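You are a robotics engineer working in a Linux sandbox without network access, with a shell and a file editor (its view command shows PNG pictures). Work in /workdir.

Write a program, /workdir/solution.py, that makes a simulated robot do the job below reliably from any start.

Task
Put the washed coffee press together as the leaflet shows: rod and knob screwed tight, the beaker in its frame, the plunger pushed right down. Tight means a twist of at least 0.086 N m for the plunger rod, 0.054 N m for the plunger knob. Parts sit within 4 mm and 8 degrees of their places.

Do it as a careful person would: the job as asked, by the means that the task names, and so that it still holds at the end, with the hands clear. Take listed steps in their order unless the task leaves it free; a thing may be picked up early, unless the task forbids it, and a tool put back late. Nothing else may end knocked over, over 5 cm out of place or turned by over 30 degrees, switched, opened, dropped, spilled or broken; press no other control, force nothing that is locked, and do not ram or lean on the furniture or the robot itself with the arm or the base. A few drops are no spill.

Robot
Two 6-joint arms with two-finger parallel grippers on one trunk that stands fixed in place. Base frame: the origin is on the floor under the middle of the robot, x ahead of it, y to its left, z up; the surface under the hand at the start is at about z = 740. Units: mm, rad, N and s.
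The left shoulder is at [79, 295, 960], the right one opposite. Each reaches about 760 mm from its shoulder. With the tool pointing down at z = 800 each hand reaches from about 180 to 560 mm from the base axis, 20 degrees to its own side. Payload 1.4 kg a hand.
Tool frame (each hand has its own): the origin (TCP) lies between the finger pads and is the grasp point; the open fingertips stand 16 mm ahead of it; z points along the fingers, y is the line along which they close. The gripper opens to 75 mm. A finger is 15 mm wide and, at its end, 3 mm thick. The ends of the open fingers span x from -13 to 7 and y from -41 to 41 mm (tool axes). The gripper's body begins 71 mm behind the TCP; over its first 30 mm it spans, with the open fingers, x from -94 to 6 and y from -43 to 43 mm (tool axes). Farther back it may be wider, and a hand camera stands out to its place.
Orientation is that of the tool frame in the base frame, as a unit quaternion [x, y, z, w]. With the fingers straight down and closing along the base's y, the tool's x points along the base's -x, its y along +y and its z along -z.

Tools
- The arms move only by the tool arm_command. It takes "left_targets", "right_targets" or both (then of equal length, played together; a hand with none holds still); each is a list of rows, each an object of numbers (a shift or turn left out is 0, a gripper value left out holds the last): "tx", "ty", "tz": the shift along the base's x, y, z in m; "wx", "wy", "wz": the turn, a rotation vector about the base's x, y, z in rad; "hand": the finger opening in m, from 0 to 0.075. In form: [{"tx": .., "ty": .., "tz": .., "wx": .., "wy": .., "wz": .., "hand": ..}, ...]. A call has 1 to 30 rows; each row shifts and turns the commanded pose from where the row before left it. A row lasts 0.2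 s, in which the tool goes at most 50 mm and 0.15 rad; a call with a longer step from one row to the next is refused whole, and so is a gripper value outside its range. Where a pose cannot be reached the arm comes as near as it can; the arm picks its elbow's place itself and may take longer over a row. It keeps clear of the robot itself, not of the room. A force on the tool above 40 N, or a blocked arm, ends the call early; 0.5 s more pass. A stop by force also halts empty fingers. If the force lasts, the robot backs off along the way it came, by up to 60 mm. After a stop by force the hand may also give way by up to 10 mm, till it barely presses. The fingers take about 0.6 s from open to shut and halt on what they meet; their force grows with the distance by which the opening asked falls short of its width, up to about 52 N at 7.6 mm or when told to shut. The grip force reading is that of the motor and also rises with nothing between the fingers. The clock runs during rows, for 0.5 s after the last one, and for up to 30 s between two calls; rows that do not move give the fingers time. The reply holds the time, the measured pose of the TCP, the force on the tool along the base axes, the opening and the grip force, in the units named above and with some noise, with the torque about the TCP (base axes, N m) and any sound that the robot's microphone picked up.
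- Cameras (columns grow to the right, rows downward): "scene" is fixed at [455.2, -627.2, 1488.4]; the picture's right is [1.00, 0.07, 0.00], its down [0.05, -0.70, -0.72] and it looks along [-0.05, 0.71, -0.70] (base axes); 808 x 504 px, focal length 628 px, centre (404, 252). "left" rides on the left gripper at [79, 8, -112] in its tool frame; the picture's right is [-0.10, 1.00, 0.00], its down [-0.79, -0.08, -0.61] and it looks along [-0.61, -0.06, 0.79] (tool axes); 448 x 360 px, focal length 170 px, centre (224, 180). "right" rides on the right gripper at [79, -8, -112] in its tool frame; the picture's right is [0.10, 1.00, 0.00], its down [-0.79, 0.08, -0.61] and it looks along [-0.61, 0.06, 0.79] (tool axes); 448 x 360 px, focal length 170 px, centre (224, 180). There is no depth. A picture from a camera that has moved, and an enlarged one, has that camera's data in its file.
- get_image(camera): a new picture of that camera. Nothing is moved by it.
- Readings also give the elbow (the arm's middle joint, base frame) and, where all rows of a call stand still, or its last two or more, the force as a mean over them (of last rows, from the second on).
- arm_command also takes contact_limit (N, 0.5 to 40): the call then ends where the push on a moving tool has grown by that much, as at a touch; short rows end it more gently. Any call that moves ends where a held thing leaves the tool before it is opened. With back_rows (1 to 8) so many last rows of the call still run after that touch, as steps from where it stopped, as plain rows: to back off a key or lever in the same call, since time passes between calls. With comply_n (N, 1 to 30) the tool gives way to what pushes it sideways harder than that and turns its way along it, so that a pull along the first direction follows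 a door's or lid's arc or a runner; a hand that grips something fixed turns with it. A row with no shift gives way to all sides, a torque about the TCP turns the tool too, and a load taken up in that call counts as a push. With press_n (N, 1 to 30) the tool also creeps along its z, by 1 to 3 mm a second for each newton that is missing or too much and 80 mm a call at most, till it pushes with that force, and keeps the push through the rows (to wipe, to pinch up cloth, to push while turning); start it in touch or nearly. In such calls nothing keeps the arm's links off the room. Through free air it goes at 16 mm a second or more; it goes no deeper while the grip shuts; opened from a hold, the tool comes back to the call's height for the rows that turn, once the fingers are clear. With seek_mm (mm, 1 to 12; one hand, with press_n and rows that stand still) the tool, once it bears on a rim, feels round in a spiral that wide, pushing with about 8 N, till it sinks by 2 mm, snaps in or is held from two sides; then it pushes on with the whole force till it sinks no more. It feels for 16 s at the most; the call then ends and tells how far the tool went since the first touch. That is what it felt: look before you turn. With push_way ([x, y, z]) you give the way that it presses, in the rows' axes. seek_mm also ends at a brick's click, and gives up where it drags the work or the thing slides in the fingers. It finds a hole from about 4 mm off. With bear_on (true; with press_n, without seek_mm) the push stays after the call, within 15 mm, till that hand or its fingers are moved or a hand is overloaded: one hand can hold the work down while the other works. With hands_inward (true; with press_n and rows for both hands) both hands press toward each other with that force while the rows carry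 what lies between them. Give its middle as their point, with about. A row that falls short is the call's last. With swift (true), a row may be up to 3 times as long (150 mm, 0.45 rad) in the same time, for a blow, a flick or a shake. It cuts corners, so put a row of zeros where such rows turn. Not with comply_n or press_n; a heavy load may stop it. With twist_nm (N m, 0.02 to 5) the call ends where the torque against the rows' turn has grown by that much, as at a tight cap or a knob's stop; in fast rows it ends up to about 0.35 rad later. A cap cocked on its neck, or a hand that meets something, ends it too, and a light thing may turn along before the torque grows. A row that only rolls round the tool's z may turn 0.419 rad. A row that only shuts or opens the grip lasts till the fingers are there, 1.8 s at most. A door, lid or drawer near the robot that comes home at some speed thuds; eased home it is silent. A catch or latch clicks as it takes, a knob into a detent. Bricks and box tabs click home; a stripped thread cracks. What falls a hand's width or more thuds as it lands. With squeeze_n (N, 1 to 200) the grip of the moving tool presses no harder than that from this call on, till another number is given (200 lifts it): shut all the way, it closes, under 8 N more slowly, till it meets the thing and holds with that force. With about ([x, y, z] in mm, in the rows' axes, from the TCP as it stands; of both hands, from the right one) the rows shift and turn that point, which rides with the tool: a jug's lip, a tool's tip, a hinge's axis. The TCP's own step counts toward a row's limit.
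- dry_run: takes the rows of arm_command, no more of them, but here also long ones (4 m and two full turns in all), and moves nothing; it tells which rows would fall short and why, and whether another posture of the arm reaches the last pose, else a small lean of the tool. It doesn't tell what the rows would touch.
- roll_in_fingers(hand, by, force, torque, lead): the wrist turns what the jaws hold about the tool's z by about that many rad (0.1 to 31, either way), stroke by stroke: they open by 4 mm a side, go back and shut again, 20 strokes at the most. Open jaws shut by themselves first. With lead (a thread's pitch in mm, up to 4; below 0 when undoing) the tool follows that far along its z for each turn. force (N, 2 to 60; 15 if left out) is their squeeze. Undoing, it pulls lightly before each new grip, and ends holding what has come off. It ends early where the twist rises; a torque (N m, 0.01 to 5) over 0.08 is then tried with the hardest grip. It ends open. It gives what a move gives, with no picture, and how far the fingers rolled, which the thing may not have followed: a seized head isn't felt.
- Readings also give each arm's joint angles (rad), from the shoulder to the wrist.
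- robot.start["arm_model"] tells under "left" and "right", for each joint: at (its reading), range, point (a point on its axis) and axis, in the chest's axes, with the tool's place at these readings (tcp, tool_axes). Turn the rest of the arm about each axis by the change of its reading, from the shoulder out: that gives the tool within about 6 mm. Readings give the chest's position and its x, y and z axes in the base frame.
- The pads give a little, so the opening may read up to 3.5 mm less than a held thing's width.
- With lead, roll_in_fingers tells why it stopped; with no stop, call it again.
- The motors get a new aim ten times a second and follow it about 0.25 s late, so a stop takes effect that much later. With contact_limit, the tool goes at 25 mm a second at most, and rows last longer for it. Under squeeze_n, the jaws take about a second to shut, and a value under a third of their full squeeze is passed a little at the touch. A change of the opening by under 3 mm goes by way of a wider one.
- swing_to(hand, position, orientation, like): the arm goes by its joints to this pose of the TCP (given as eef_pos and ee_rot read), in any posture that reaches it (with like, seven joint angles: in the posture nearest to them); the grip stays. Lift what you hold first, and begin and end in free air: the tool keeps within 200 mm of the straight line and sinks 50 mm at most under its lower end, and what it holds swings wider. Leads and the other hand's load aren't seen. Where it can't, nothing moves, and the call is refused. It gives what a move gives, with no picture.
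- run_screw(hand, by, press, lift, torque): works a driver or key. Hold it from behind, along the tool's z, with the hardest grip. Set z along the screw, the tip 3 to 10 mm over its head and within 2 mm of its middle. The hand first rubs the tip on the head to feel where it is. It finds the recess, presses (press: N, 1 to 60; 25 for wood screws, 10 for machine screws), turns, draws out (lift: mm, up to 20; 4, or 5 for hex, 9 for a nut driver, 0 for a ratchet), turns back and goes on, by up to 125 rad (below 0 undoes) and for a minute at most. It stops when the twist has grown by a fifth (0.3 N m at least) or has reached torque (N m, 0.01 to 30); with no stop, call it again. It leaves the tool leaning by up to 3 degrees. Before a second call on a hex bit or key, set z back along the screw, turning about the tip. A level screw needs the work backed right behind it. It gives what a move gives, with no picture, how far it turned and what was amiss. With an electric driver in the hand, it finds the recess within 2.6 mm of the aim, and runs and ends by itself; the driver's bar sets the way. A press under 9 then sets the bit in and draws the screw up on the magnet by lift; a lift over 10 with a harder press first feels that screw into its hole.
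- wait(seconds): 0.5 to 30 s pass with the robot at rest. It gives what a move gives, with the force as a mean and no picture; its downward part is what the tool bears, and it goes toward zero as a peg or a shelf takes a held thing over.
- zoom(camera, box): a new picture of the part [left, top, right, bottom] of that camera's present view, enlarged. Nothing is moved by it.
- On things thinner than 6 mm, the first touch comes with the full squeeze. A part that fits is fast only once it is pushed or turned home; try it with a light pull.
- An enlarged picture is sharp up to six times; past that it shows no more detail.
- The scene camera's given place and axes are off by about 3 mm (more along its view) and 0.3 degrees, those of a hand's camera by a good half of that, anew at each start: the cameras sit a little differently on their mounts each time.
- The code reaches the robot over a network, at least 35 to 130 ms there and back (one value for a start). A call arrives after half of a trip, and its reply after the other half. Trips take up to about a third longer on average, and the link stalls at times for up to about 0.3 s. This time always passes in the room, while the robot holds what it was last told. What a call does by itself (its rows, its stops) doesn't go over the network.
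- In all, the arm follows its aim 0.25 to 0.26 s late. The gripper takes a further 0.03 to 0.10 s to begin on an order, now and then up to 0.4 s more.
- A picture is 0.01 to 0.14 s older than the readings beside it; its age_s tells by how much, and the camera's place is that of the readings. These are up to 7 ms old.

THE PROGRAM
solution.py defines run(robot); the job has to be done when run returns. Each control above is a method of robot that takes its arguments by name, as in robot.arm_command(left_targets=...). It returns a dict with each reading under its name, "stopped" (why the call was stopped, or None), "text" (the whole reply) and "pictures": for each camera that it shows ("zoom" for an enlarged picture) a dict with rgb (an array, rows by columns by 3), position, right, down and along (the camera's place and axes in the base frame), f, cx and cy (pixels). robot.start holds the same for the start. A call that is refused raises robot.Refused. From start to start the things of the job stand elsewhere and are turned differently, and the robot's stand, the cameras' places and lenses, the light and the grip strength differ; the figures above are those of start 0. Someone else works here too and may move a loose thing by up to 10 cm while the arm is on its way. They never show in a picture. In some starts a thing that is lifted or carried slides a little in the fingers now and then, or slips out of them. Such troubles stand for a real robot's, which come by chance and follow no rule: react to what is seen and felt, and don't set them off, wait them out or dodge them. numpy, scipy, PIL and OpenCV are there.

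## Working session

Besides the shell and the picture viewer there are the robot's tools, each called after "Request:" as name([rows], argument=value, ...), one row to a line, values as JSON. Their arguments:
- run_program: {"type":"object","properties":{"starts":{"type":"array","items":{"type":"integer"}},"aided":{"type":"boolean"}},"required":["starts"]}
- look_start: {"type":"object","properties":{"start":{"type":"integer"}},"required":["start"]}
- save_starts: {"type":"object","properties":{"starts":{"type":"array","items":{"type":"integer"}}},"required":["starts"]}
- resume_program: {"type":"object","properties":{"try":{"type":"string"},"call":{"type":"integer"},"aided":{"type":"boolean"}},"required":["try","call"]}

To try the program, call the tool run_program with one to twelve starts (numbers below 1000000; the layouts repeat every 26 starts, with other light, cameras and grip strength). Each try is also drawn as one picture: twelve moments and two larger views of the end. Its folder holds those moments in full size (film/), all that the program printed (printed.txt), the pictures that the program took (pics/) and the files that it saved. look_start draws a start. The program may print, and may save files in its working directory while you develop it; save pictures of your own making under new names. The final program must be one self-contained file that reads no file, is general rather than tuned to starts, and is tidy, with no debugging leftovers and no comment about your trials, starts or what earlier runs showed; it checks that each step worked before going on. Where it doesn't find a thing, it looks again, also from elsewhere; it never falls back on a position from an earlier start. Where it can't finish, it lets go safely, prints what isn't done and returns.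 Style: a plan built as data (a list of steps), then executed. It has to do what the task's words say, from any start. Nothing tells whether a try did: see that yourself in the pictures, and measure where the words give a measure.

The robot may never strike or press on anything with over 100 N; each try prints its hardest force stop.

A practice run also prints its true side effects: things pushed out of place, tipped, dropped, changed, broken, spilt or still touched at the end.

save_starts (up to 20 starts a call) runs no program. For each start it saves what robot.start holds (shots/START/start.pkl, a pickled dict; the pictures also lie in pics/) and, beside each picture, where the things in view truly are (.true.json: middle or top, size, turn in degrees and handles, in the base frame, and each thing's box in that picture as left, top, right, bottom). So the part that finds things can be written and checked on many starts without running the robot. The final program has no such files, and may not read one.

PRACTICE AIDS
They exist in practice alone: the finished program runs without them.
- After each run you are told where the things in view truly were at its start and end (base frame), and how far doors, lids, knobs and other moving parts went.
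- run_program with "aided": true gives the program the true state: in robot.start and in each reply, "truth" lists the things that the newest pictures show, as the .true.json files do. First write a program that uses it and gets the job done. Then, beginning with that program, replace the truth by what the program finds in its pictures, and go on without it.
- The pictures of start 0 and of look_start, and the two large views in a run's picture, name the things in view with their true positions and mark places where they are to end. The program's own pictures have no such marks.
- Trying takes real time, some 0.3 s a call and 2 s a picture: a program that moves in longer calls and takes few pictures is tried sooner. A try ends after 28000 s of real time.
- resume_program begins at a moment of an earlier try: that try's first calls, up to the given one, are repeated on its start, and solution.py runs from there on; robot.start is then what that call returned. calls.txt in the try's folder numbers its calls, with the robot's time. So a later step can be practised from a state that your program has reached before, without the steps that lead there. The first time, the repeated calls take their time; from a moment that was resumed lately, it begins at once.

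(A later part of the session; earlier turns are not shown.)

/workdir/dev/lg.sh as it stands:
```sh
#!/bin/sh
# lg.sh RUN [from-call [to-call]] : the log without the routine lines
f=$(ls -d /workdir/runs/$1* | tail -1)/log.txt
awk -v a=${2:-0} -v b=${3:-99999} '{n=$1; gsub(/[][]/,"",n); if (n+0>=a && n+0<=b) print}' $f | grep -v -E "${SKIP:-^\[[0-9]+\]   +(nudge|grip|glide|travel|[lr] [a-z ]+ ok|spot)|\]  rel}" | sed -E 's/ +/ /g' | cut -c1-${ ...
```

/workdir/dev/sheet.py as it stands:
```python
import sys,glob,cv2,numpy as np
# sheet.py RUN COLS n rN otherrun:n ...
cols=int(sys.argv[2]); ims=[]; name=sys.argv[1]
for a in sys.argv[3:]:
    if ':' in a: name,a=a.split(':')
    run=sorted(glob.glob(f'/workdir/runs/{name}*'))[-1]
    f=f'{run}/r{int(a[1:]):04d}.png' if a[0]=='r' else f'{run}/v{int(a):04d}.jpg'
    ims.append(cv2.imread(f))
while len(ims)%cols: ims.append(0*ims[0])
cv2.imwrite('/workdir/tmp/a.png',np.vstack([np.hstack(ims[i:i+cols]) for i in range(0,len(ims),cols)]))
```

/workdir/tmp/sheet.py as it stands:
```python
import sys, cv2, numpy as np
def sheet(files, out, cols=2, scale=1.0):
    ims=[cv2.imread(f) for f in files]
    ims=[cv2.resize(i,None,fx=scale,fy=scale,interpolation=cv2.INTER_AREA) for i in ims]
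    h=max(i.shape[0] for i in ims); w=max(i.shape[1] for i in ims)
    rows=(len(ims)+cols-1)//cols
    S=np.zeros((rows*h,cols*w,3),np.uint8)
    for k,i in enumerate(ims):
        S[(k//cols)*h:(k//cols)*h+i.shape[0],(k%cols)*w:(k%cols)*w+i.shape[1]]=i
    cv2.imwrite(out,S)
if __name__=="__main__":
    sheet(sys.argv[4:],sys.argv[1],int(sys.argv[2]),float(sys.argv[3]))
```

```bash
cd /workdir; W=130 dev/lg.sh 031_start9 235 | grep -v -E 'spot|aligned' | awk 'NR<=125'
```

```text
[237] seat rod 9.4 [ 301.2 -131.6] off [-0.7 -1.8 -0.2]
[240] stroke 3.0 twist 0.05
[243] r cross NO q0.29 n348 s-1.0 sd2.7 
[243] seat rod 9.3 [ 302. -131.] off [ 0.1 0.3 -0.4]
[246] stroke 3.0 twist 0.04
[249] r cross NO q0.28 n350 s-1.0 sd2.7 
[249] seat rod 9.0 [ 302.4 -131.9] off [ 1.7 -0.8 0.1]
[252] stroke 3.0 twist 0.05
[255] seat rod 8.4 [ 302.1 -132.3] off [-0.7 -0.5 -0.6]
[258] stroke 3.0 twist 0.04
[261] seat rod 7.7 [ 303. -133.] off [ 0.8 -0.5 -0.6]
[264] stroke 3.0 twist 0.19
[268] seat rod 6.5 [ 305.5 -128.1] off [ 2.4 6.4 -43.1]
[268] STEP 6 slide the lid onto the rod t 539.0 20:58:50
[268] grasp lid left tilt 0.55 [-49.6 43.1 95.8 9.6 -0. -0. ]
[287] l cross NO q0.55 n496 s6.3 sd2.2 
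[295] l cross NO q0.53 n493 s5.2 sd1.1 
[303] l cross NO q0.52 n491 s5.5 sd1.3 
[306] l cross NO q0.48 n467 s5.4 sd1.3 
[306] inserted
[311] l cross NO - sd3.1 
[312] r cross NO q0.30 n73 s-1.0 sd1.5 
[312] seat lid 12.2 [ 309.3 -129.8] off 
[312] STEP 7 set the knob on its thread t 608.5 21:00:17
[312] grasp knob right tilt 0.26 [-10.2 32.8 115.9 16.4 -0. -0. ]
[331] l knob NO q0.41 n18 s7.9 sd1.4 
[334] l knob NO q0.32 n14 s-1.0 sd1.2 
[342] l knob NO q0.35 n14 s7.4 sd1.1 
[345] l knob NO q0.21 n38 s-1.0 sd1.2 
[347] wiggle
[348] l knob NO q0.19 n43 s-1.0 sd1.2 
[351] l cross NO q0.49 n89 s5.8 sd0.4 
[351] l knob NO q0.14 n23 s-1.0 sd1.1 
[358] l knob NO q0.13 n25 s-1.0 sd1.0 
[361] l knob NO q0.15 n31 s-1.0 sd1.2 
[363] wiggle
[364] l knob NO q0.20 n40 s-1.0 sd1.2 
[367] l knob NO - sd1.1 
[370] l knob NO - sd1.1 
[377] l knob NO q0.33 n14 s5.8 sd0.9 
[385] l knob NO q0.34 n14 s6.4 sd0.9 
[393] l knob NO q0.34 n14 s6.0 sd0.9 
[397] l knob NO q0.34 n14 s8.0 sd0.8 
[398] r cross NO q0.37 n95 s5.0 sd0.5 
[400] l knob NO q0.21 n40 s-1.0 sd1.1 
[402] wiggle
[403] l knob NO q0.22 n38 s-1.0 sd1.1 
[406] l knob NO q0.16 n27 s-1.0 sd1.0 
[409] l knob NO q0.17 n41 s-1.0 sd1.2 
[411] wiggle
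[412] l knob NO q0.19 n42 s-1.0 sd1.1 
[414] RECOVER Trouble('the knob does not go onto the cross plate') ['start_thread', 'g', 'insert']
[426] l knob NO q0.52 n33 s5.7 sd1.0 
[427] r cross NO q0.43 n109 s4.9 sd0.2 
[430] r cross NO q0.47 n129 s8.7 sd1.0 
[438] r cross NO q0.45 n115 s8.8 sd1.1 
[442] r cross NO q0.47 n114 s9.0 sd1.1 
[449] l cross NO q0.51 n85 s5.2 sd0.3 
[450] r cross NO q0.46 n113 s8.2 sd1.1 
[452] r cross NO q0.51 n273 s5.5 sd1.8 
[460] r cross NO q0.43 n117 s7.7 sd1.6 
[463] inserted
[467] stroke 2.2 twist 0.05
[472] STEP 8 screw the knob tight t 824.9 21:05:39
[476] r cross NO q0.30 n49 s-1.0 sd3.0 
[476] seat knob 152.5 [ 300.4 -132.6] off [ -1.9 -6.4 -38.9]
[479] seat knob 151.8 [ 301.6 -134.2] off [ 1.8 -2.1 -0.4]
[483] stroke 3.0 twist 0.05
[486] seat knob 151.4 [ 302.1 -134.4] off [ 0.3 -1.1 -1. ]
[489] stroke 3.0 twist 0.04
[492] seat knob 151.1 [ 302.8 -134.9] off [ 0.7 0.2 -0. ]
[495] stroke 3.0 twist 0.02
[498] seat knob 151.0 [ 303. -134.8] off [ 0.3 0.3 -0.2]
[501] stroke 3.0 twist 0.05
[504] seat knob 150.7 [ 303.8 -135.6] off [ 0.2 0.3 -0.5]
[507] stroke 3.0 twist 0.05
[510] seat knob 150.5 [ 304.4 -135.8] off [ 1.1 0. -0.4]
[513] stroke 3.0 twist 0.03
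[516] seat knob 148.8 [ 304. -135.5] off [-0.4 1.1 -0.7]
[519] stroke 3.0 twist 0.05
[522] seat knob 147.9 [ 304.1 -135.5] off [-0.2 0.6 -0.3]
[525] stroke 3.0 twist 0.04
[528] seat knob 147.4 [ 304.5 -135.9] off [1.2 0.6 0.2]
[531] stroke 3.0 twist 0.04
[534] seat knob 146.9 [ 304.6 -136.1] off [ 0.9 -0. 0.2]
[537] stroke 3.0 twist 0.04
[540] seat knob 146.6 [ 305. -136.3] off [-0.9 -0.8 -1.1]
[543] stroke 3.0 twist 0.18
[547] seat knob 145.1 [ 305.1 -135.8] off [ 1.3 2.3 -40.6]
[547] STEP 9 push the plunger right down in the beaker t 975.5 21:08:49
[547] grasp plunger right tilt 0.55 [ 33.8 -11.3 135.6 24.2 -0. -0. ]
[562] l plunge NO q0.36 n234 s4.6 sd1.4 
[577] inserted
[583] r beaker NO q0.28 n96 s-1.0 sd1.6 
[583] r plunge NO q0.27 n216 s-1.0 sd1.7 
[583] seat plunger 3.3 [ 297.9 -267.5] off 
[583] STEP 10 stand the beaker in its frame t 1033.1 21:10:29
[583] grasp beaker left tilt 1.15 [-67.2 48.6 96.7 -31.2 0. 0. ]
[588] l beaker NO q0.29 n815 s-1.0 sd2.3 
[588] RELOCATE beaker
[593] l frame NO - sd0.5 
[598] r frame NO - sd0.3 
[603] l frame NO - sd0.4 
[608] r frame NO - sd0.3 
[612] l frame NO - sd3.7 
[613] l frame NO - sd3.7 
[623] l frame NO - sd0.4 
[628] r frame NO - sd0.4 
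[633] l frame NO - sd0.6 
[638] r frame NO - sd0.2 
[642] l frame NO - sd3.3 
[643] l frame NO - sd3.3 
[648] r frame NO - sd0.4 
[648] RECOVER Trouble('could not find the beaker') ['frame_beaker', 'g', 'insert', 'present', 'pick', 'g', 'relocate', 'seek']
[652] grasp beaker left tilt 1.15 [-67.2 48.6 96.7 -31.2 -0. -0. ]
[657] l beaker NO q0.31 n824 s-1.0 sd2.3 
[657] RELOCATE beaker
[662] l frame NO - sd0.5 
[667] r frame NO - sd0.3 
[672] l frame NO - sd0.4 
[677] r frame NO - sd0.3 
[681] l frame NO - sd3.6 
[682] l frame NO - sd3.6 
[692] l frame NO - sd0.4 
[697] r frame NO - sd0.4 
```

```bash
cd /workdir; python3 dev/sheet.py 031_start9 3 331 332 345 346 438 r438 583 588 r588
```

```text
(no output)
```

View /workdir/tmp/a.png

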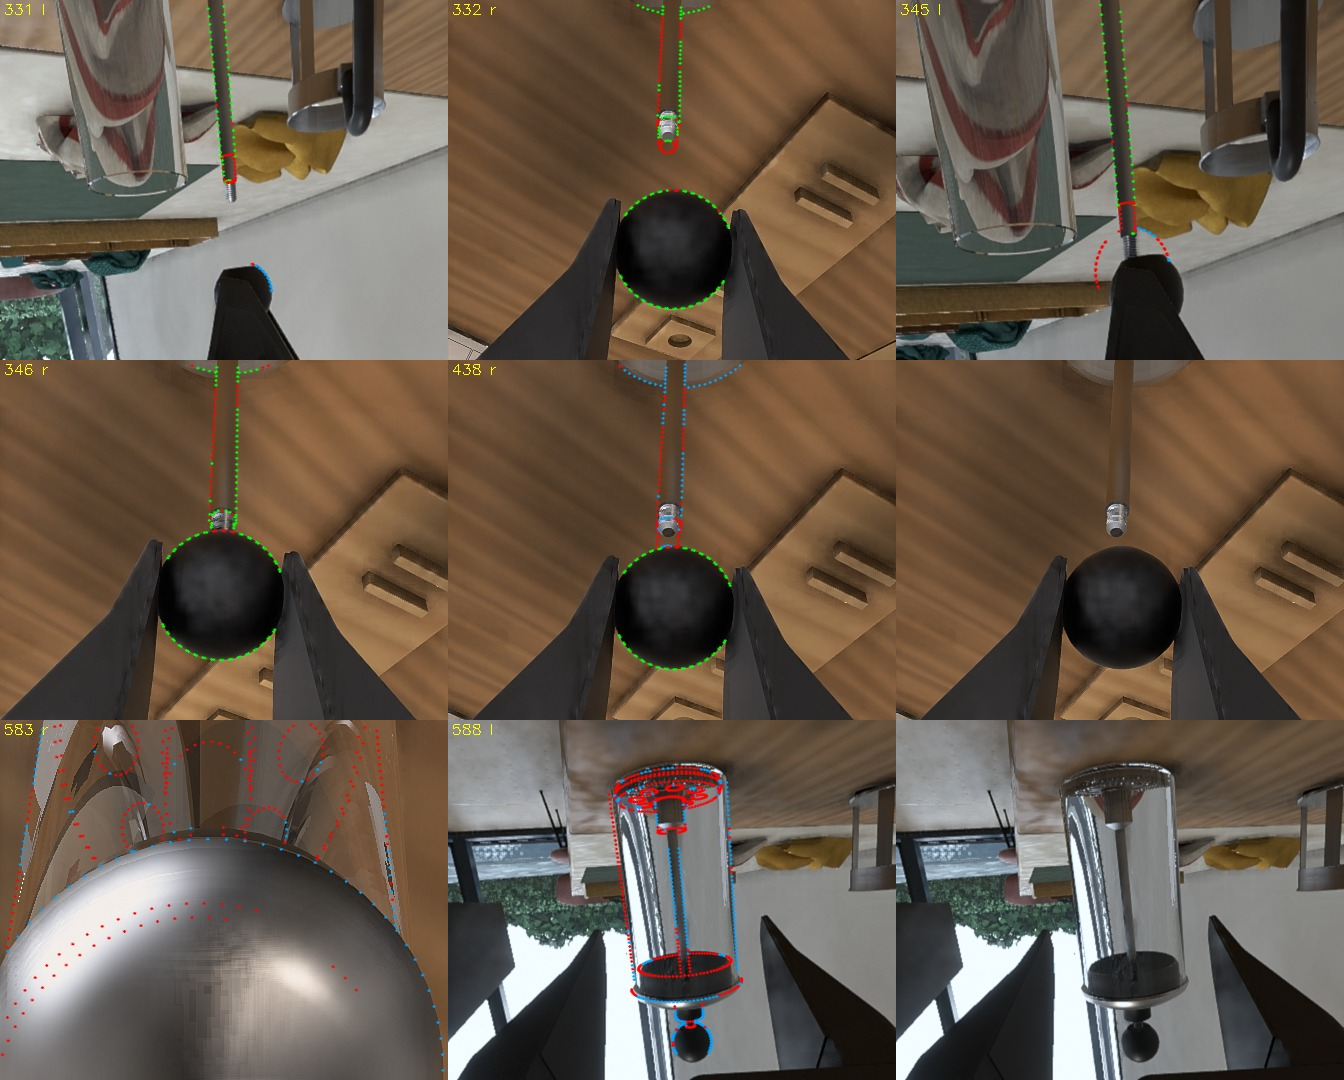

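```bash
cd /workdir; W=120 SKIP='nudge' dev/lg.sh 031_start9 319 332 | cut -c1-100; echo; W=130 dev/lg.sh 031_start3 30 | grep -v -E 'spot' | awk 'NR<=50'
```

```text
[319] r knob ok q0.62 n90 s1.3 sd1.4 [-0.2 0.3 0. ]
[320] glide r miss [ 2.1 0. 1.2 -0. -0.2 -0. ]
[323] grip r 0 -> 25.5
[324] glide r miss [ 1.4 -0.7 3.9 -0.2 -0.7 -0. ]
[326] travel r [ 307.5 -130.8 944.2] miss [ 0.6 -2.6 1. -0.4 -0.6 -0.9]
[327] r knob ok q0.77 n64 s0.8 sd1.7 [-0. -0.5 -0.9]
[327] r cross ok q0.55 n279 s3.6 sd1.8 [0.6 0.9 0.1]
[330] travel l [248.9 -40.5 989.1] miss [-1.1 -0.5 6.3 -0.5 -0.8 -0.6]
[331] l cross ok q0.53 n87 s1.9 sd2.8 [-0. -0. -0.]
[331] l knob NO q0.41 n18 s7.9 sd1.4 
[332] r cross ok q0.44 n110 s1.1 sd0.2 [ 0.2 -0. 0. ]
[332] r knob ok q0.72 n64 s0.2 sd0.2 [-0.1 -0. 0.1]
[332] rel [-2.8 0.3 26.5] lean [-0.4 -0.6]

[60] END 198.8 20:51:42
[60] grasp beaker right tilt 1.15 [ 21.7 37.8 118.7 -41.9 10.6 4.8]
[78] l cross NO - sd0.7 
[101] aligned 11.7
[104] r frame NO q0.26 n145 s-1.0 sd1.3 
[104] inserted
[109] l beaker NO q0.27 n35 s-1.0 sd1.7 
[110] r beaker NO q0.25 n38 s-1.0 sd2.0 
[110] RECOVER Trouble('the beaker is not seen on the frame') ['frame_beaker', 'leave', 'g', 'seat']
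[114] grasp beaker right tilt 1.15 [ 33. 38.6 114.6 -37.3 -20.9 -9.8]
[132] l beaker NO q0.28 n34 s-1.0 sd1.3 
[136] r frame NO q0.29 n126 s-1.0 sd1.6 
[144] r frame NO q0.23 n129 s-1.0 sd1.5 
[144] aligned 11.3
[147] r frame NO q0.24 n138 s-1.0 sd1.6 
[147] inserted
[152] l frame NO q0.15 n140 s-1.0 sd3.1 
[152] l beaker NO q0.12 n44 s-1.0 sd3.2 
[153] r frame NO q0.23 n141 s-1.0 sd3.5 
[153] r beaker NO q0.33 n46 s-1.0 sd3.6 
[153] RECOVER Trouble('the beaker is not seen on the frame') ['frame_beaker', 'leave', 'g', 'seat']
[157] grasp beaker right tilt 1.15 [ 33.8 37.6 116.7 -38.3 -21. -9.9]
[183] aligned 8.6
[186] r frame NO q0.26 n158 s-1.0 sd1.3 
[186] inserted
[191] l beaker NO q0.35 n35 s4.6 sd1.7 
[192] seat beaker 5.5 [459.5 37.4] off 
```

```bash
cd /workdir; python3 dev/sheet.py 031_start3 3 65 100 101 103 104 109 110 191 192; W=120 SKIP='nudge|ok' dev/lg.sh 031_start3 60 110 | cut -c1-100
```

```text
[60] spot r [('lid', 291, -98, 6.6)]
[60] spot r []
[60] END 198.8 20:51:42
[60] grasp beaker right tilt 1.15 [ 21.7 37.8 118.7 -41.9 10.6 4.8]
[62] travel r [ 510.6 -137.5 829.3] miss [ 1.9 -0.5 -0.5 -0.4 -0.3 -0.2]
[63] grip r 75.0 -> 75.0
[65] glide r miss [-2.5 -1.1 -5.1 -0.5 0.8 -0. ]
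[67] glide r miss [-0.6 -0.4 -2.4 -0.2 0.4 -0.3]
[71] grip r 0 -> 64.9
[72] glide r miss [ 2.7 0.2 11.1 0.5 -1.2 -0.1]
[74] travel r [487.6 41.9 932.4] miss [ 0.6 0.2 -0.7 0.4 -0.1 0.3]
[77] travel l [345. 126. 993.3] miss [ 0.5 0.4 0.9 -0.1 -0.4 -0. ]
[78] l cross NO - sd0.7 
[80] rel [-3.3 -0.4 29.5] lean [ 2.2 -1.3]
[81] glide r miss [-0.4 0. -2.2 0. 0.3 0.1]
[83] rel [ 1. 1.2 11.6] lean [-0.3 0.2]
[91] rel [ 3.3 0.9 11.5] lean [-0.4 0.7]
[98] rel [ 2.9 1.2 11.7] lean [-0.5 0.8]
[101] rel [ 2.3 1.7 11.7] lean [-0.6 0.8]
[101] aligned 11.7
[104] r frame NO q0.26 n145 s-1.0 sd1.3 
[104] rel [-1.5 -0. -8.9] lean [-0.3 -0.5]
[104] inserted
[107] grip r 75.0 -> 75.0
[108] glide r miss [ 0.8 0.2 5.1 0. -0.3 -0.1]
[109] l beaker NO q0.27 n35 s-1.0 sd1.7 
[110] r beaker NO q0.25 n38 s-1.0 sd2.0 
[110] spot r []
[110] RECOVER Trouble('the beaker is not seen on the frame') ['frame_beaker', 'leave', 'g', 'seat'][ WARN:0@0.019] global loadsave.cpp:275 findDecoder imread_('/workdir/runs/031_start3/v0065.jpg'): can't open/read file: check file path/integrity
Traceback (most recent call last):
  File "/workdir/dev/sheet.py", line 10, in <module>
    cv2.imwrite('/workdir/tmp/a.png',np.vstack([np.hstack(ims[i:i+cols]) for i in range(0,len(ims),cols)]))
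                                                ~~~~~~~~~^^^^^^^^^^^^^^^
ValueError: all the input arrays must have same number of dimensions, but the array at index 0 has 1 dimension(s) and the array at index 1 has 3 dimension(s)
```

View /workdir/tmp/a.png

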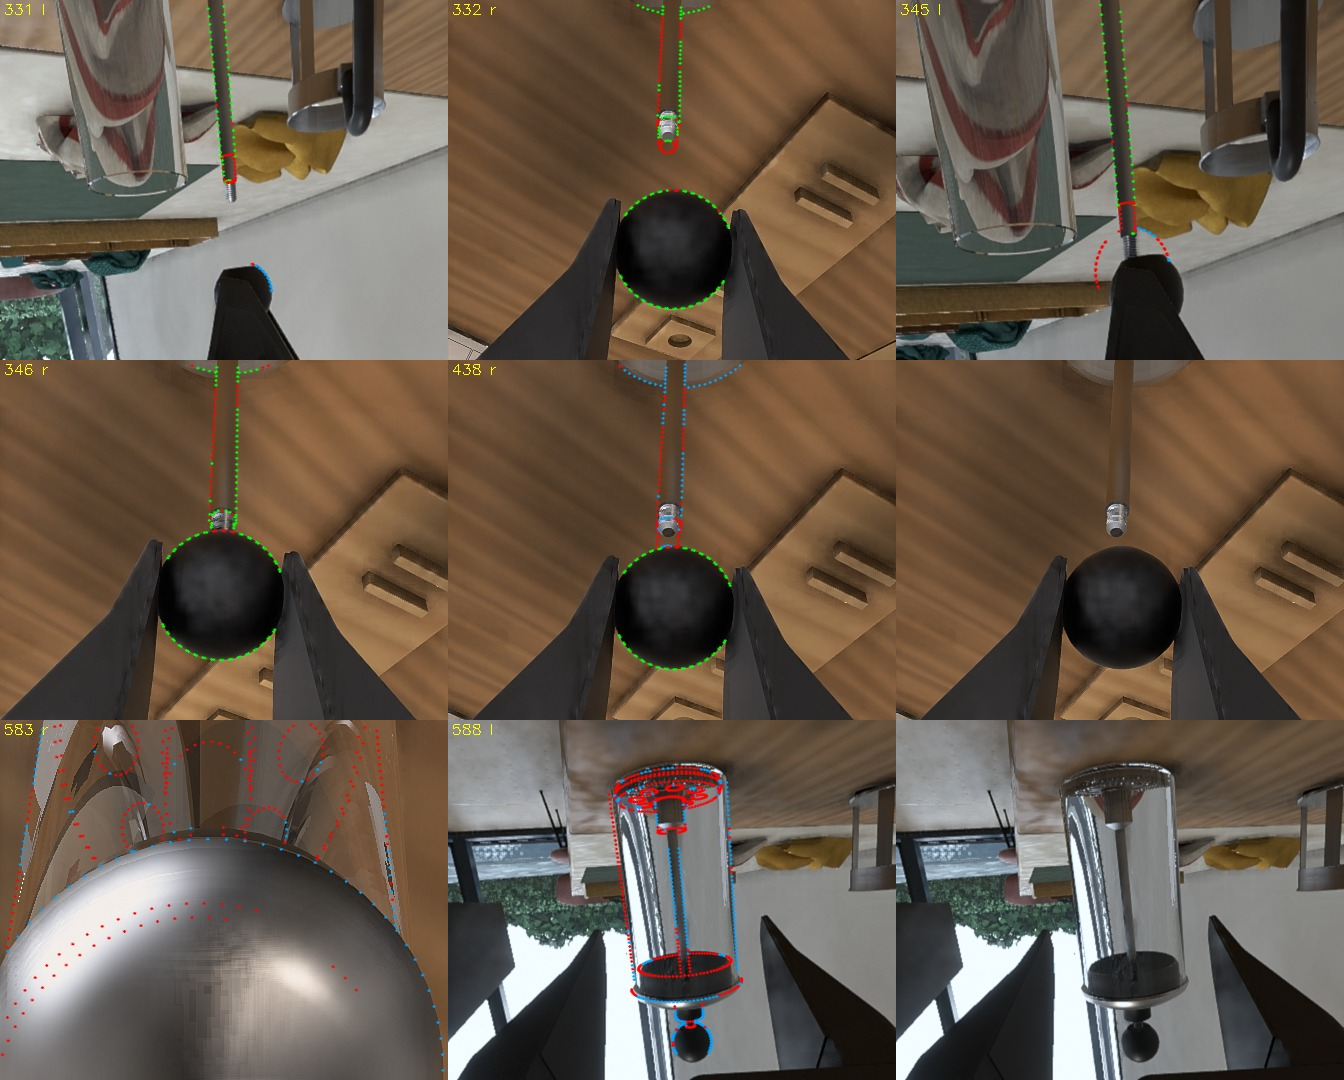

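```bash
cd /workdir; sed -i 's/^cols=/import os; os.path.exists("\/workdir\/tmp\/a.png") and os.remove("\/workdir\/tmp\/a.png")\ncols=/' dev/sheet.py; python3 dev/sheet.py 031_start3 3 66 100 101 103 104 109 110 191 192
```

```text
(no output)
```

View /workdir/tmp/a.png

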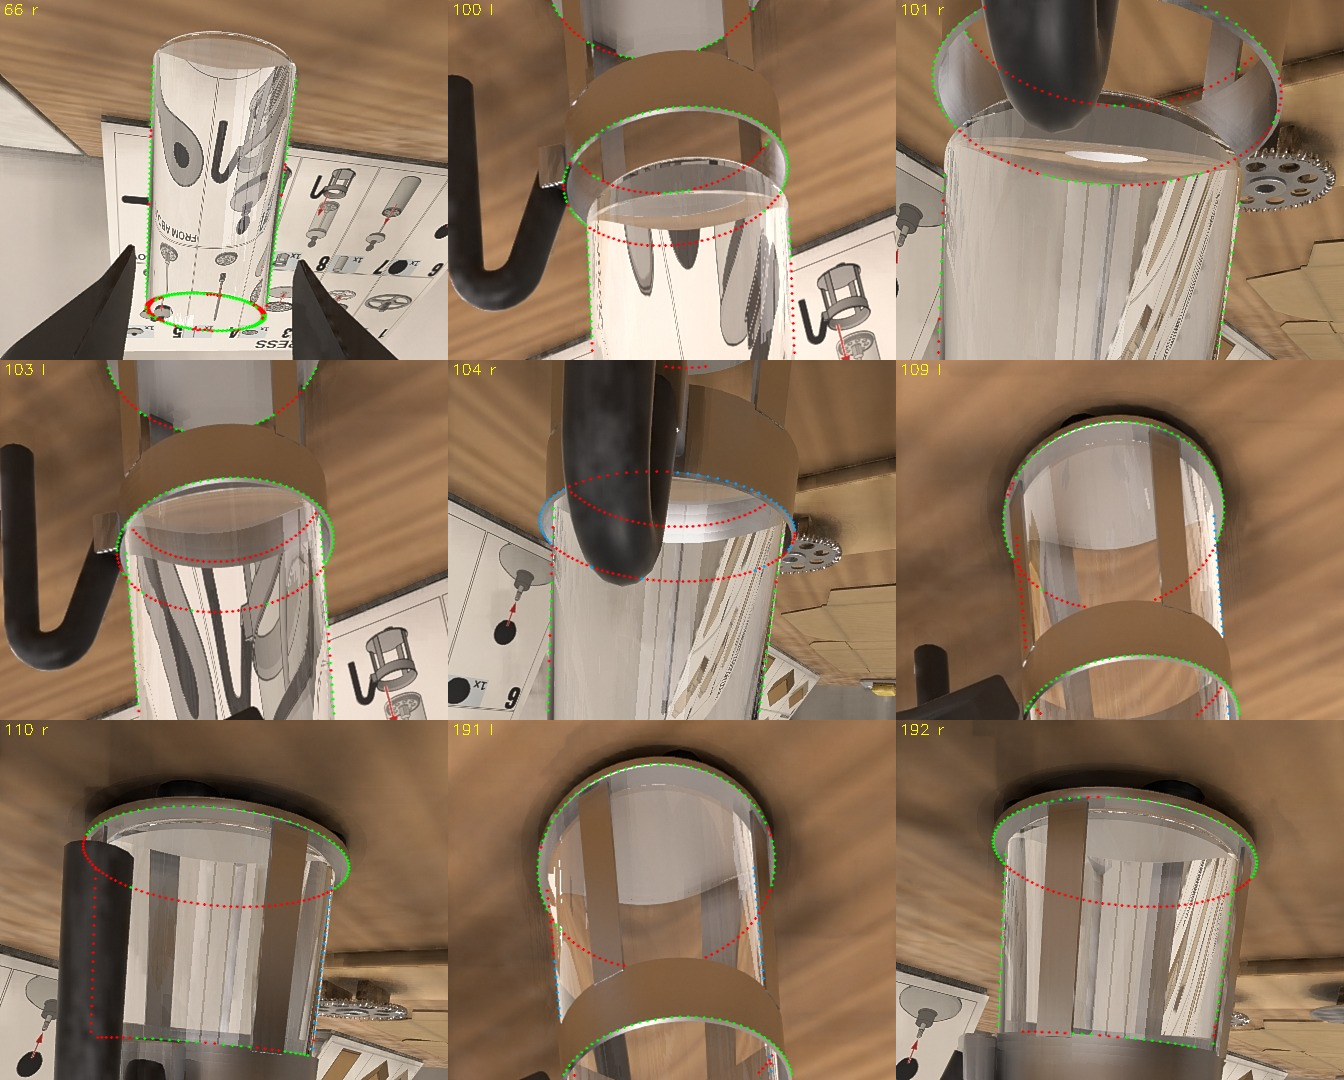

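```bash
cd /workdir; wc -l src/*.py; cat src/a_geometry.py src/b_shapes.py
```

```text
  134 src/a_geometry.py
   90 src/b_shapes.py
  205 src/c_vision.py
  134 src/d_belief.py
  242 src/e_arm.py
  175 src/f_scene.py
  207 src/g_plan.py
  424 src/h_job.py
   27 src/z_run.py
 1638 total
"""Puts a coffee press together with two soft arms, guided by their hand cameras.

Lengths are in mm, angles in rad, forces in N. PLAN, at the end of the file, lists the steps.
"""
from collections import namedtuple
from contextlib import suppress
from dataclasses import dataclass
from itertools import islice, product

import cv2
import numpy as np
from numpy.linalg import inv, norm
from scipy.spatial.transform import Rotation

TABLE = 740.0
X, Y, Z = np.eye(3)


class Trouble(Exception):
    """A step did not work out."""


# ---------------------------------------------------------------- geometry

def turn(vector):
    return cv2.Rodrigues(np.asarray(vector, float))[0]


def rotvec(matrix):
    return Rotation.from_matrix(matrix).as_rotvec()


def frame(position, rotation=np.eye(3)):
    pose = np.eye(4)
    pose[:3, :3], pose[:3, 3] = rotation, position
    return pose


def apply(pose, points):
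    return np.asarray(points, float) @ pose[:3, :3].T + pose[:3, 3]


def unit(vector):
    return vector / np.maximum(norm(vector, axis=-1, keepdims=True), 1e-12)


def difference(a, b):
    """Shift and turn that take pose b to pose a."""
    return np.r_[a[:3, 3] - b[:3, 3], rotvec(a[:3, :3] @ b[:3, :3].T)]


def moved(pose, step):
    return frame(pose[:3, 3] + step[:3], turn(step[3:]) @ pose[:3, :3])


def spun(pose, centre, vector):
    """The pose turned by a rotation vector about a point."""
    return frame(centre, turn(vector)) @ frame(-centre) @ pose


def lean_between(a, b):
    """The rotation vector that takes direction a to direction b."""
    axis = np.cross(a, b)
    return unit(axis) * np.arctan2(norm(axis), a @ b)


def pointing(position, yaw, tilt):
    """Tool pose with the fingers leaning by tilt from straight down, towards the heading yaw."""
    return frame(position, turn(Z * yaw) @ turn(Y * (np.pi - tilt)))


def heading(tool):
    return np.arctan2(-tool[0, 1], tool[1, 1])


def camera_pose(picture):
    axes = np.array([picture["right"], picture["down"], picture["along"]]).T
    return frame(picture["position"], Rotation.from_matrix(axes).as_matrix())


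# ---------------------------------------------------------------- arm kinematics

AXES = np.array([Z, Y, Y, Y, X, Z])
LINKS = np.array([[20, 0, 0], [0, 0, 264], [-60, 0, 245], [0, 0, 73.5], [0, 0, 0], [44, 0, 166.6]])
LOWEST = np.array([-2.2, -1.2, 0.5, -1.45, -1.3, -1.95])
HIGHEST = np.array([2.2, 1.9, 2.9, 1.45, 1.3, 1.95])
MASSES = np.array([1.4, 1.0, 0.45, 0.4, 0.7])


class Posture:
    """An arm's links at given joint angles."""

    def __init__(self, base, angles):
        self.frames = []
        rotation, point = np.eye(3), base
        for axis, link, angle in zip(AXES, LINKS, angles):
            rotation = rotation @ turn(axis * angle)
            self.frames.append(frame(point, rotation))
            point = point + rotation @ link
        self.frames = np.array(self.frames)
        self.tool = frame(point, rotation)
        self.points = self.frames[:, :3, 3]
        self.axes = np.einsum("nij,nj->ni", self.frames[:, :3, :3], AXES)

    def jacobian(self, point):
        return np.vstack([np.cross(self.axes, point - self.points).T, self.axes.T])

    def weight(self):
        """The torque of the arm's own weight about each joint, in N m."""
        centres = np.vstack([(self.points[1:] + self.points[[2, 3, 4, 5, 5]])[:4] / 2, apply(self.tool, [-38, 0, -100])])
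        levers = centres[None] - self.points[:, None]
        torques = np.einsum("jmk,jk->jm", np.cross(levers, -Z), self.axes) * MASSES * 0.00981
        return np.triu(torques, -1).sum(1)


def solve(base, tool):
    """The joint angles that give a tool pose, or None out of reach."""
    wrist = apply(tool, -LINKS[5]) - base
    swing = np.arctan2(wrist[1], wrist[0])
    axes = turn(-Z * swing) @ tool[:3, :3]
    pitch = np.arctan2(axes[0, 2], axes[2, 2]) % (2 * np.pi)
    out = np.hypot(*wrist[:2]) - LINKS[0, 0] - LINKS[3, 2] * np.sin(pitch)
    up = wrist[2] - LINKS[3, 2] * np.cos(pitch)
    upper, fore = norm(LINKS[1:3], axis=1)
    cosine = (out ** 2 + up ** 2 - upper ** 2 - fore ** 2) / (2 * upper * fore)
    if abs(cosine) > 1:
        return None
    bend = np.arccos(cosine)
    shoulder = np.arctan2(out, up) - np.arctan2(fore * np.sin(bend), upper + fore * cosine)
    elbow = bend - np.arctan2(LINKS[2, 0], LINKS[2, 2])
    return np.array([swing, shoulder, elbow, pitch - shoulder - elbow,
                     -np.arcsin(axes[1, 2]), np.arctan2(axes[1, 0], axes[1, 1])])


# ---------------------------------------------------------------- the parts

@dataclass
class Shape:
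    """A round part, with heights from its foot.

    rings (radius, height) and walls (radius, from, to) are its visible edges; solids (inner radius,
    outer radius, from, to) hide what lies behind them; marks (height, inner radius, outer radius,
    look, poor share, good share) tell it from other things; rest is its foot's height over the table,
    quality the share of its edges that a picture usually shows.
    """
    radius: float
    height: float
    rest: float = 0.0
    mass: float = 0.02
    quality: float = 0.65
    rings: tuple = ()
    walls: tuple = ()
    solids: tuple = ()
    ball: tuple = ()
    holes: tuple = ()
    marks: tuple = ()


SHAPES = {
    "cross plate": Shape(
        29, 18, rings=((29, 1.8), (29, 0), (24.9, 1.8), (24.9, 0), (9.1, 1.8), (3, 18)), walls=((4, 4, 16.5),),
        solids=((24.9, 29, 0, 1.8), (0, 4, 0, 17)),
        marks=((2, 25.5, 28.3, "grey", .25, .75), (2, 34, 40, "wood", .5, .95), (2, 13, 20, "wood", .25, .6),
               (4, 0, 6, "grey", .3, .8))),
    "mesh disc": Shape(
        30, 1, rest=18, mass=0.01, quality=0.8, rings=((30.1, 0.8), (4.25, 0.8)), solids=((4.25, 30, 0, 0.8),),
        marks=((1, 14, 22, "grey", .75, .95), (1, 22, 27, "grey", .6, .95), (1, 35, 41, "wood", .5, .95),
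               (1, 6, 20, "lit", .55, .85), (1, 0, 2.5, "wood", -.3, .3))),
    "spring plate": Shape(
        29.5, 4, rest=18, quality=0.6, rings=((9, 3.8), (4.25, 3.8), (28.8, 2.5)), holes=(8, 18, 4.3, 2.3),
        solids=((4.25, 28, 0, 2.3), (4.25, 9, 0, 3.8)),
        marks=((3, 7, 11, "grey", .5, .9), (3, 24, 27, "grey", .4, .8), (3, 16, 20, "wood", .05, .25),
               (3, 35, 41, "wood", .5, .95))),
    "rod": Shape(
        8, 148, rest=8, mass=0.04, quality=0.48, rings=((8, 0), (8, 16), (3, 139), (2, 148)),
        walls=((8, 1, 15), (3, 26, 137), (2.5, 140, 147)), solids=((0, 8, 0, 16), (0, 3, 16, 139), (0, 2.5, 139, 147.5)),
        marks=((17, 0, 6, "grey", .2, .8), (8, 12, 17, "wood", .5, .9), (16, 8, 8, "rim", .1, .6),
               (145, 0, 2, "grey", .1, .7))),
    "lid": Shape(
        35.5, 38, mass=0.04, quality=0.6, rings=((35.5, 13), (29.5, 0.3), (9.2, 36.6)), walls=((9.2, 26, 36),),
        solids=((3.4, 9.2, 20, 36.6), (28, 29.5, 0.3, 13), (3.4, 35.5, 12.5, 13), (3.4, 28, 13, 18), (3.4, 18, 18, 23)),
        marks=((17, 15, 30, "grey", .45, .8), (13, 41, 47, "wood", .45, .9), (33, 0, 7, "dark", .4, .85),
               (17, 18, 30, "lit", .5, .9))),
    "knob": Shape(
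        13.3, 25, mass=0.01, quality=0.73, ball=(13.2, 12), solids=((0, 11, 5, 19), (0, 7, 1, 23)),
        marks=((12, 0, 10, "dark", .5, .9), (12, 0, 10, "grey", .3, .7), (12, 20, 27, "wood", .6, .95),
               (12, 20, 27, "lit", .6, .95))),
    "frame": Shape(
        37, 73, quality=0.68, rings=((36.8, 73), (34.2, 55.5), (36.8, 5.5)), solids=((34.2, 35, 55.5, 72),),
        marks=((6, 0, 30, "grey", .2, .6), (73, 36.8, 36.8, "rim", .1, .6), (5.5, 36.8, 36.8, "rim", .05, .5))),
    "beaker": Shape(
        33, 118.5, mass=0.1, quality=0.62, rings=((33.1, 118.4), (31.7, 118.6)), walls=((33, 5, 112),),
        marks=((118.5, 32.3, 32.3, "rim", .1, .7),)),
}


def hidden_by_solids(solids, points, eye, margin):
    """Which points have one of the solids, grown by margin, between them and the eye."""
    if not len(solids):
        return np.zeros(len(points), bool)
    inner, outer, low, high = np.array(solids, float).T[:, :, None]
    ray = eye - points
    rise = np.where(abs(ray[:, 2]) < 1e-6, 1e-6, ray[:, 2])
    ends = np.array([(low - margin - points[:, 2]) / rise, (high + margin - points[:, 2]) / rise])
    first, last = np.clip(ends.min(0), 0, 1), np.clip(ends.max(0), 0, 1)
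    nearest = np.clip(-(points * ray)[:, :2].sum(1) / np.maximum((ray[:, :2] ** 2).sum(1), 1e-9), first, last)
    radii = norm(points[:, :2] + np.array([first, last, nearest])[..., None] * ray[:, :2], axis=-1)
    return ((last > first) & (radii[2] < outer + margin) & (radii[:2].max(0) > inner - margin)).any(0)


def hidden_by_hand(opening, points, eye):
    """Which points, in the tool's frame, lie behind the fingers or the gripper's body."""
    half = opening / 2
    blocks = [[(0, 0, 1, 18), (0, 0, -1, 70), (1, 0, 0, 8), (-1, 0, 1.1, 25), (0, -side, 0, 1 - half),
               (0, side, .36, half + 10.5)] for side in (1, -1)]
    blocks.append([(0, 0, 1, -56), (0, 0, -1, 200), (1, 0, 0, 6), (-1, 0, 0, 96), (0, 1, 0, 48), (0, -1, 0, 48)])
    blocks = np.array(blocks)
    room = blocks[..., 3:] - blocks[..., :3] @ points.T
    rate = blocks[..., :3] @ (eye - points).T
    limit = room / np.where(abs(rate) < 1e-9, 1e-9, rate)
    first, last = np.where(rate < 0, limit, 0).max(1), np.where(rate >= 0, limit, 1).min(1)
    return (np.minimum(last, 1) > np.maximum(first, 0)).any(0)
```

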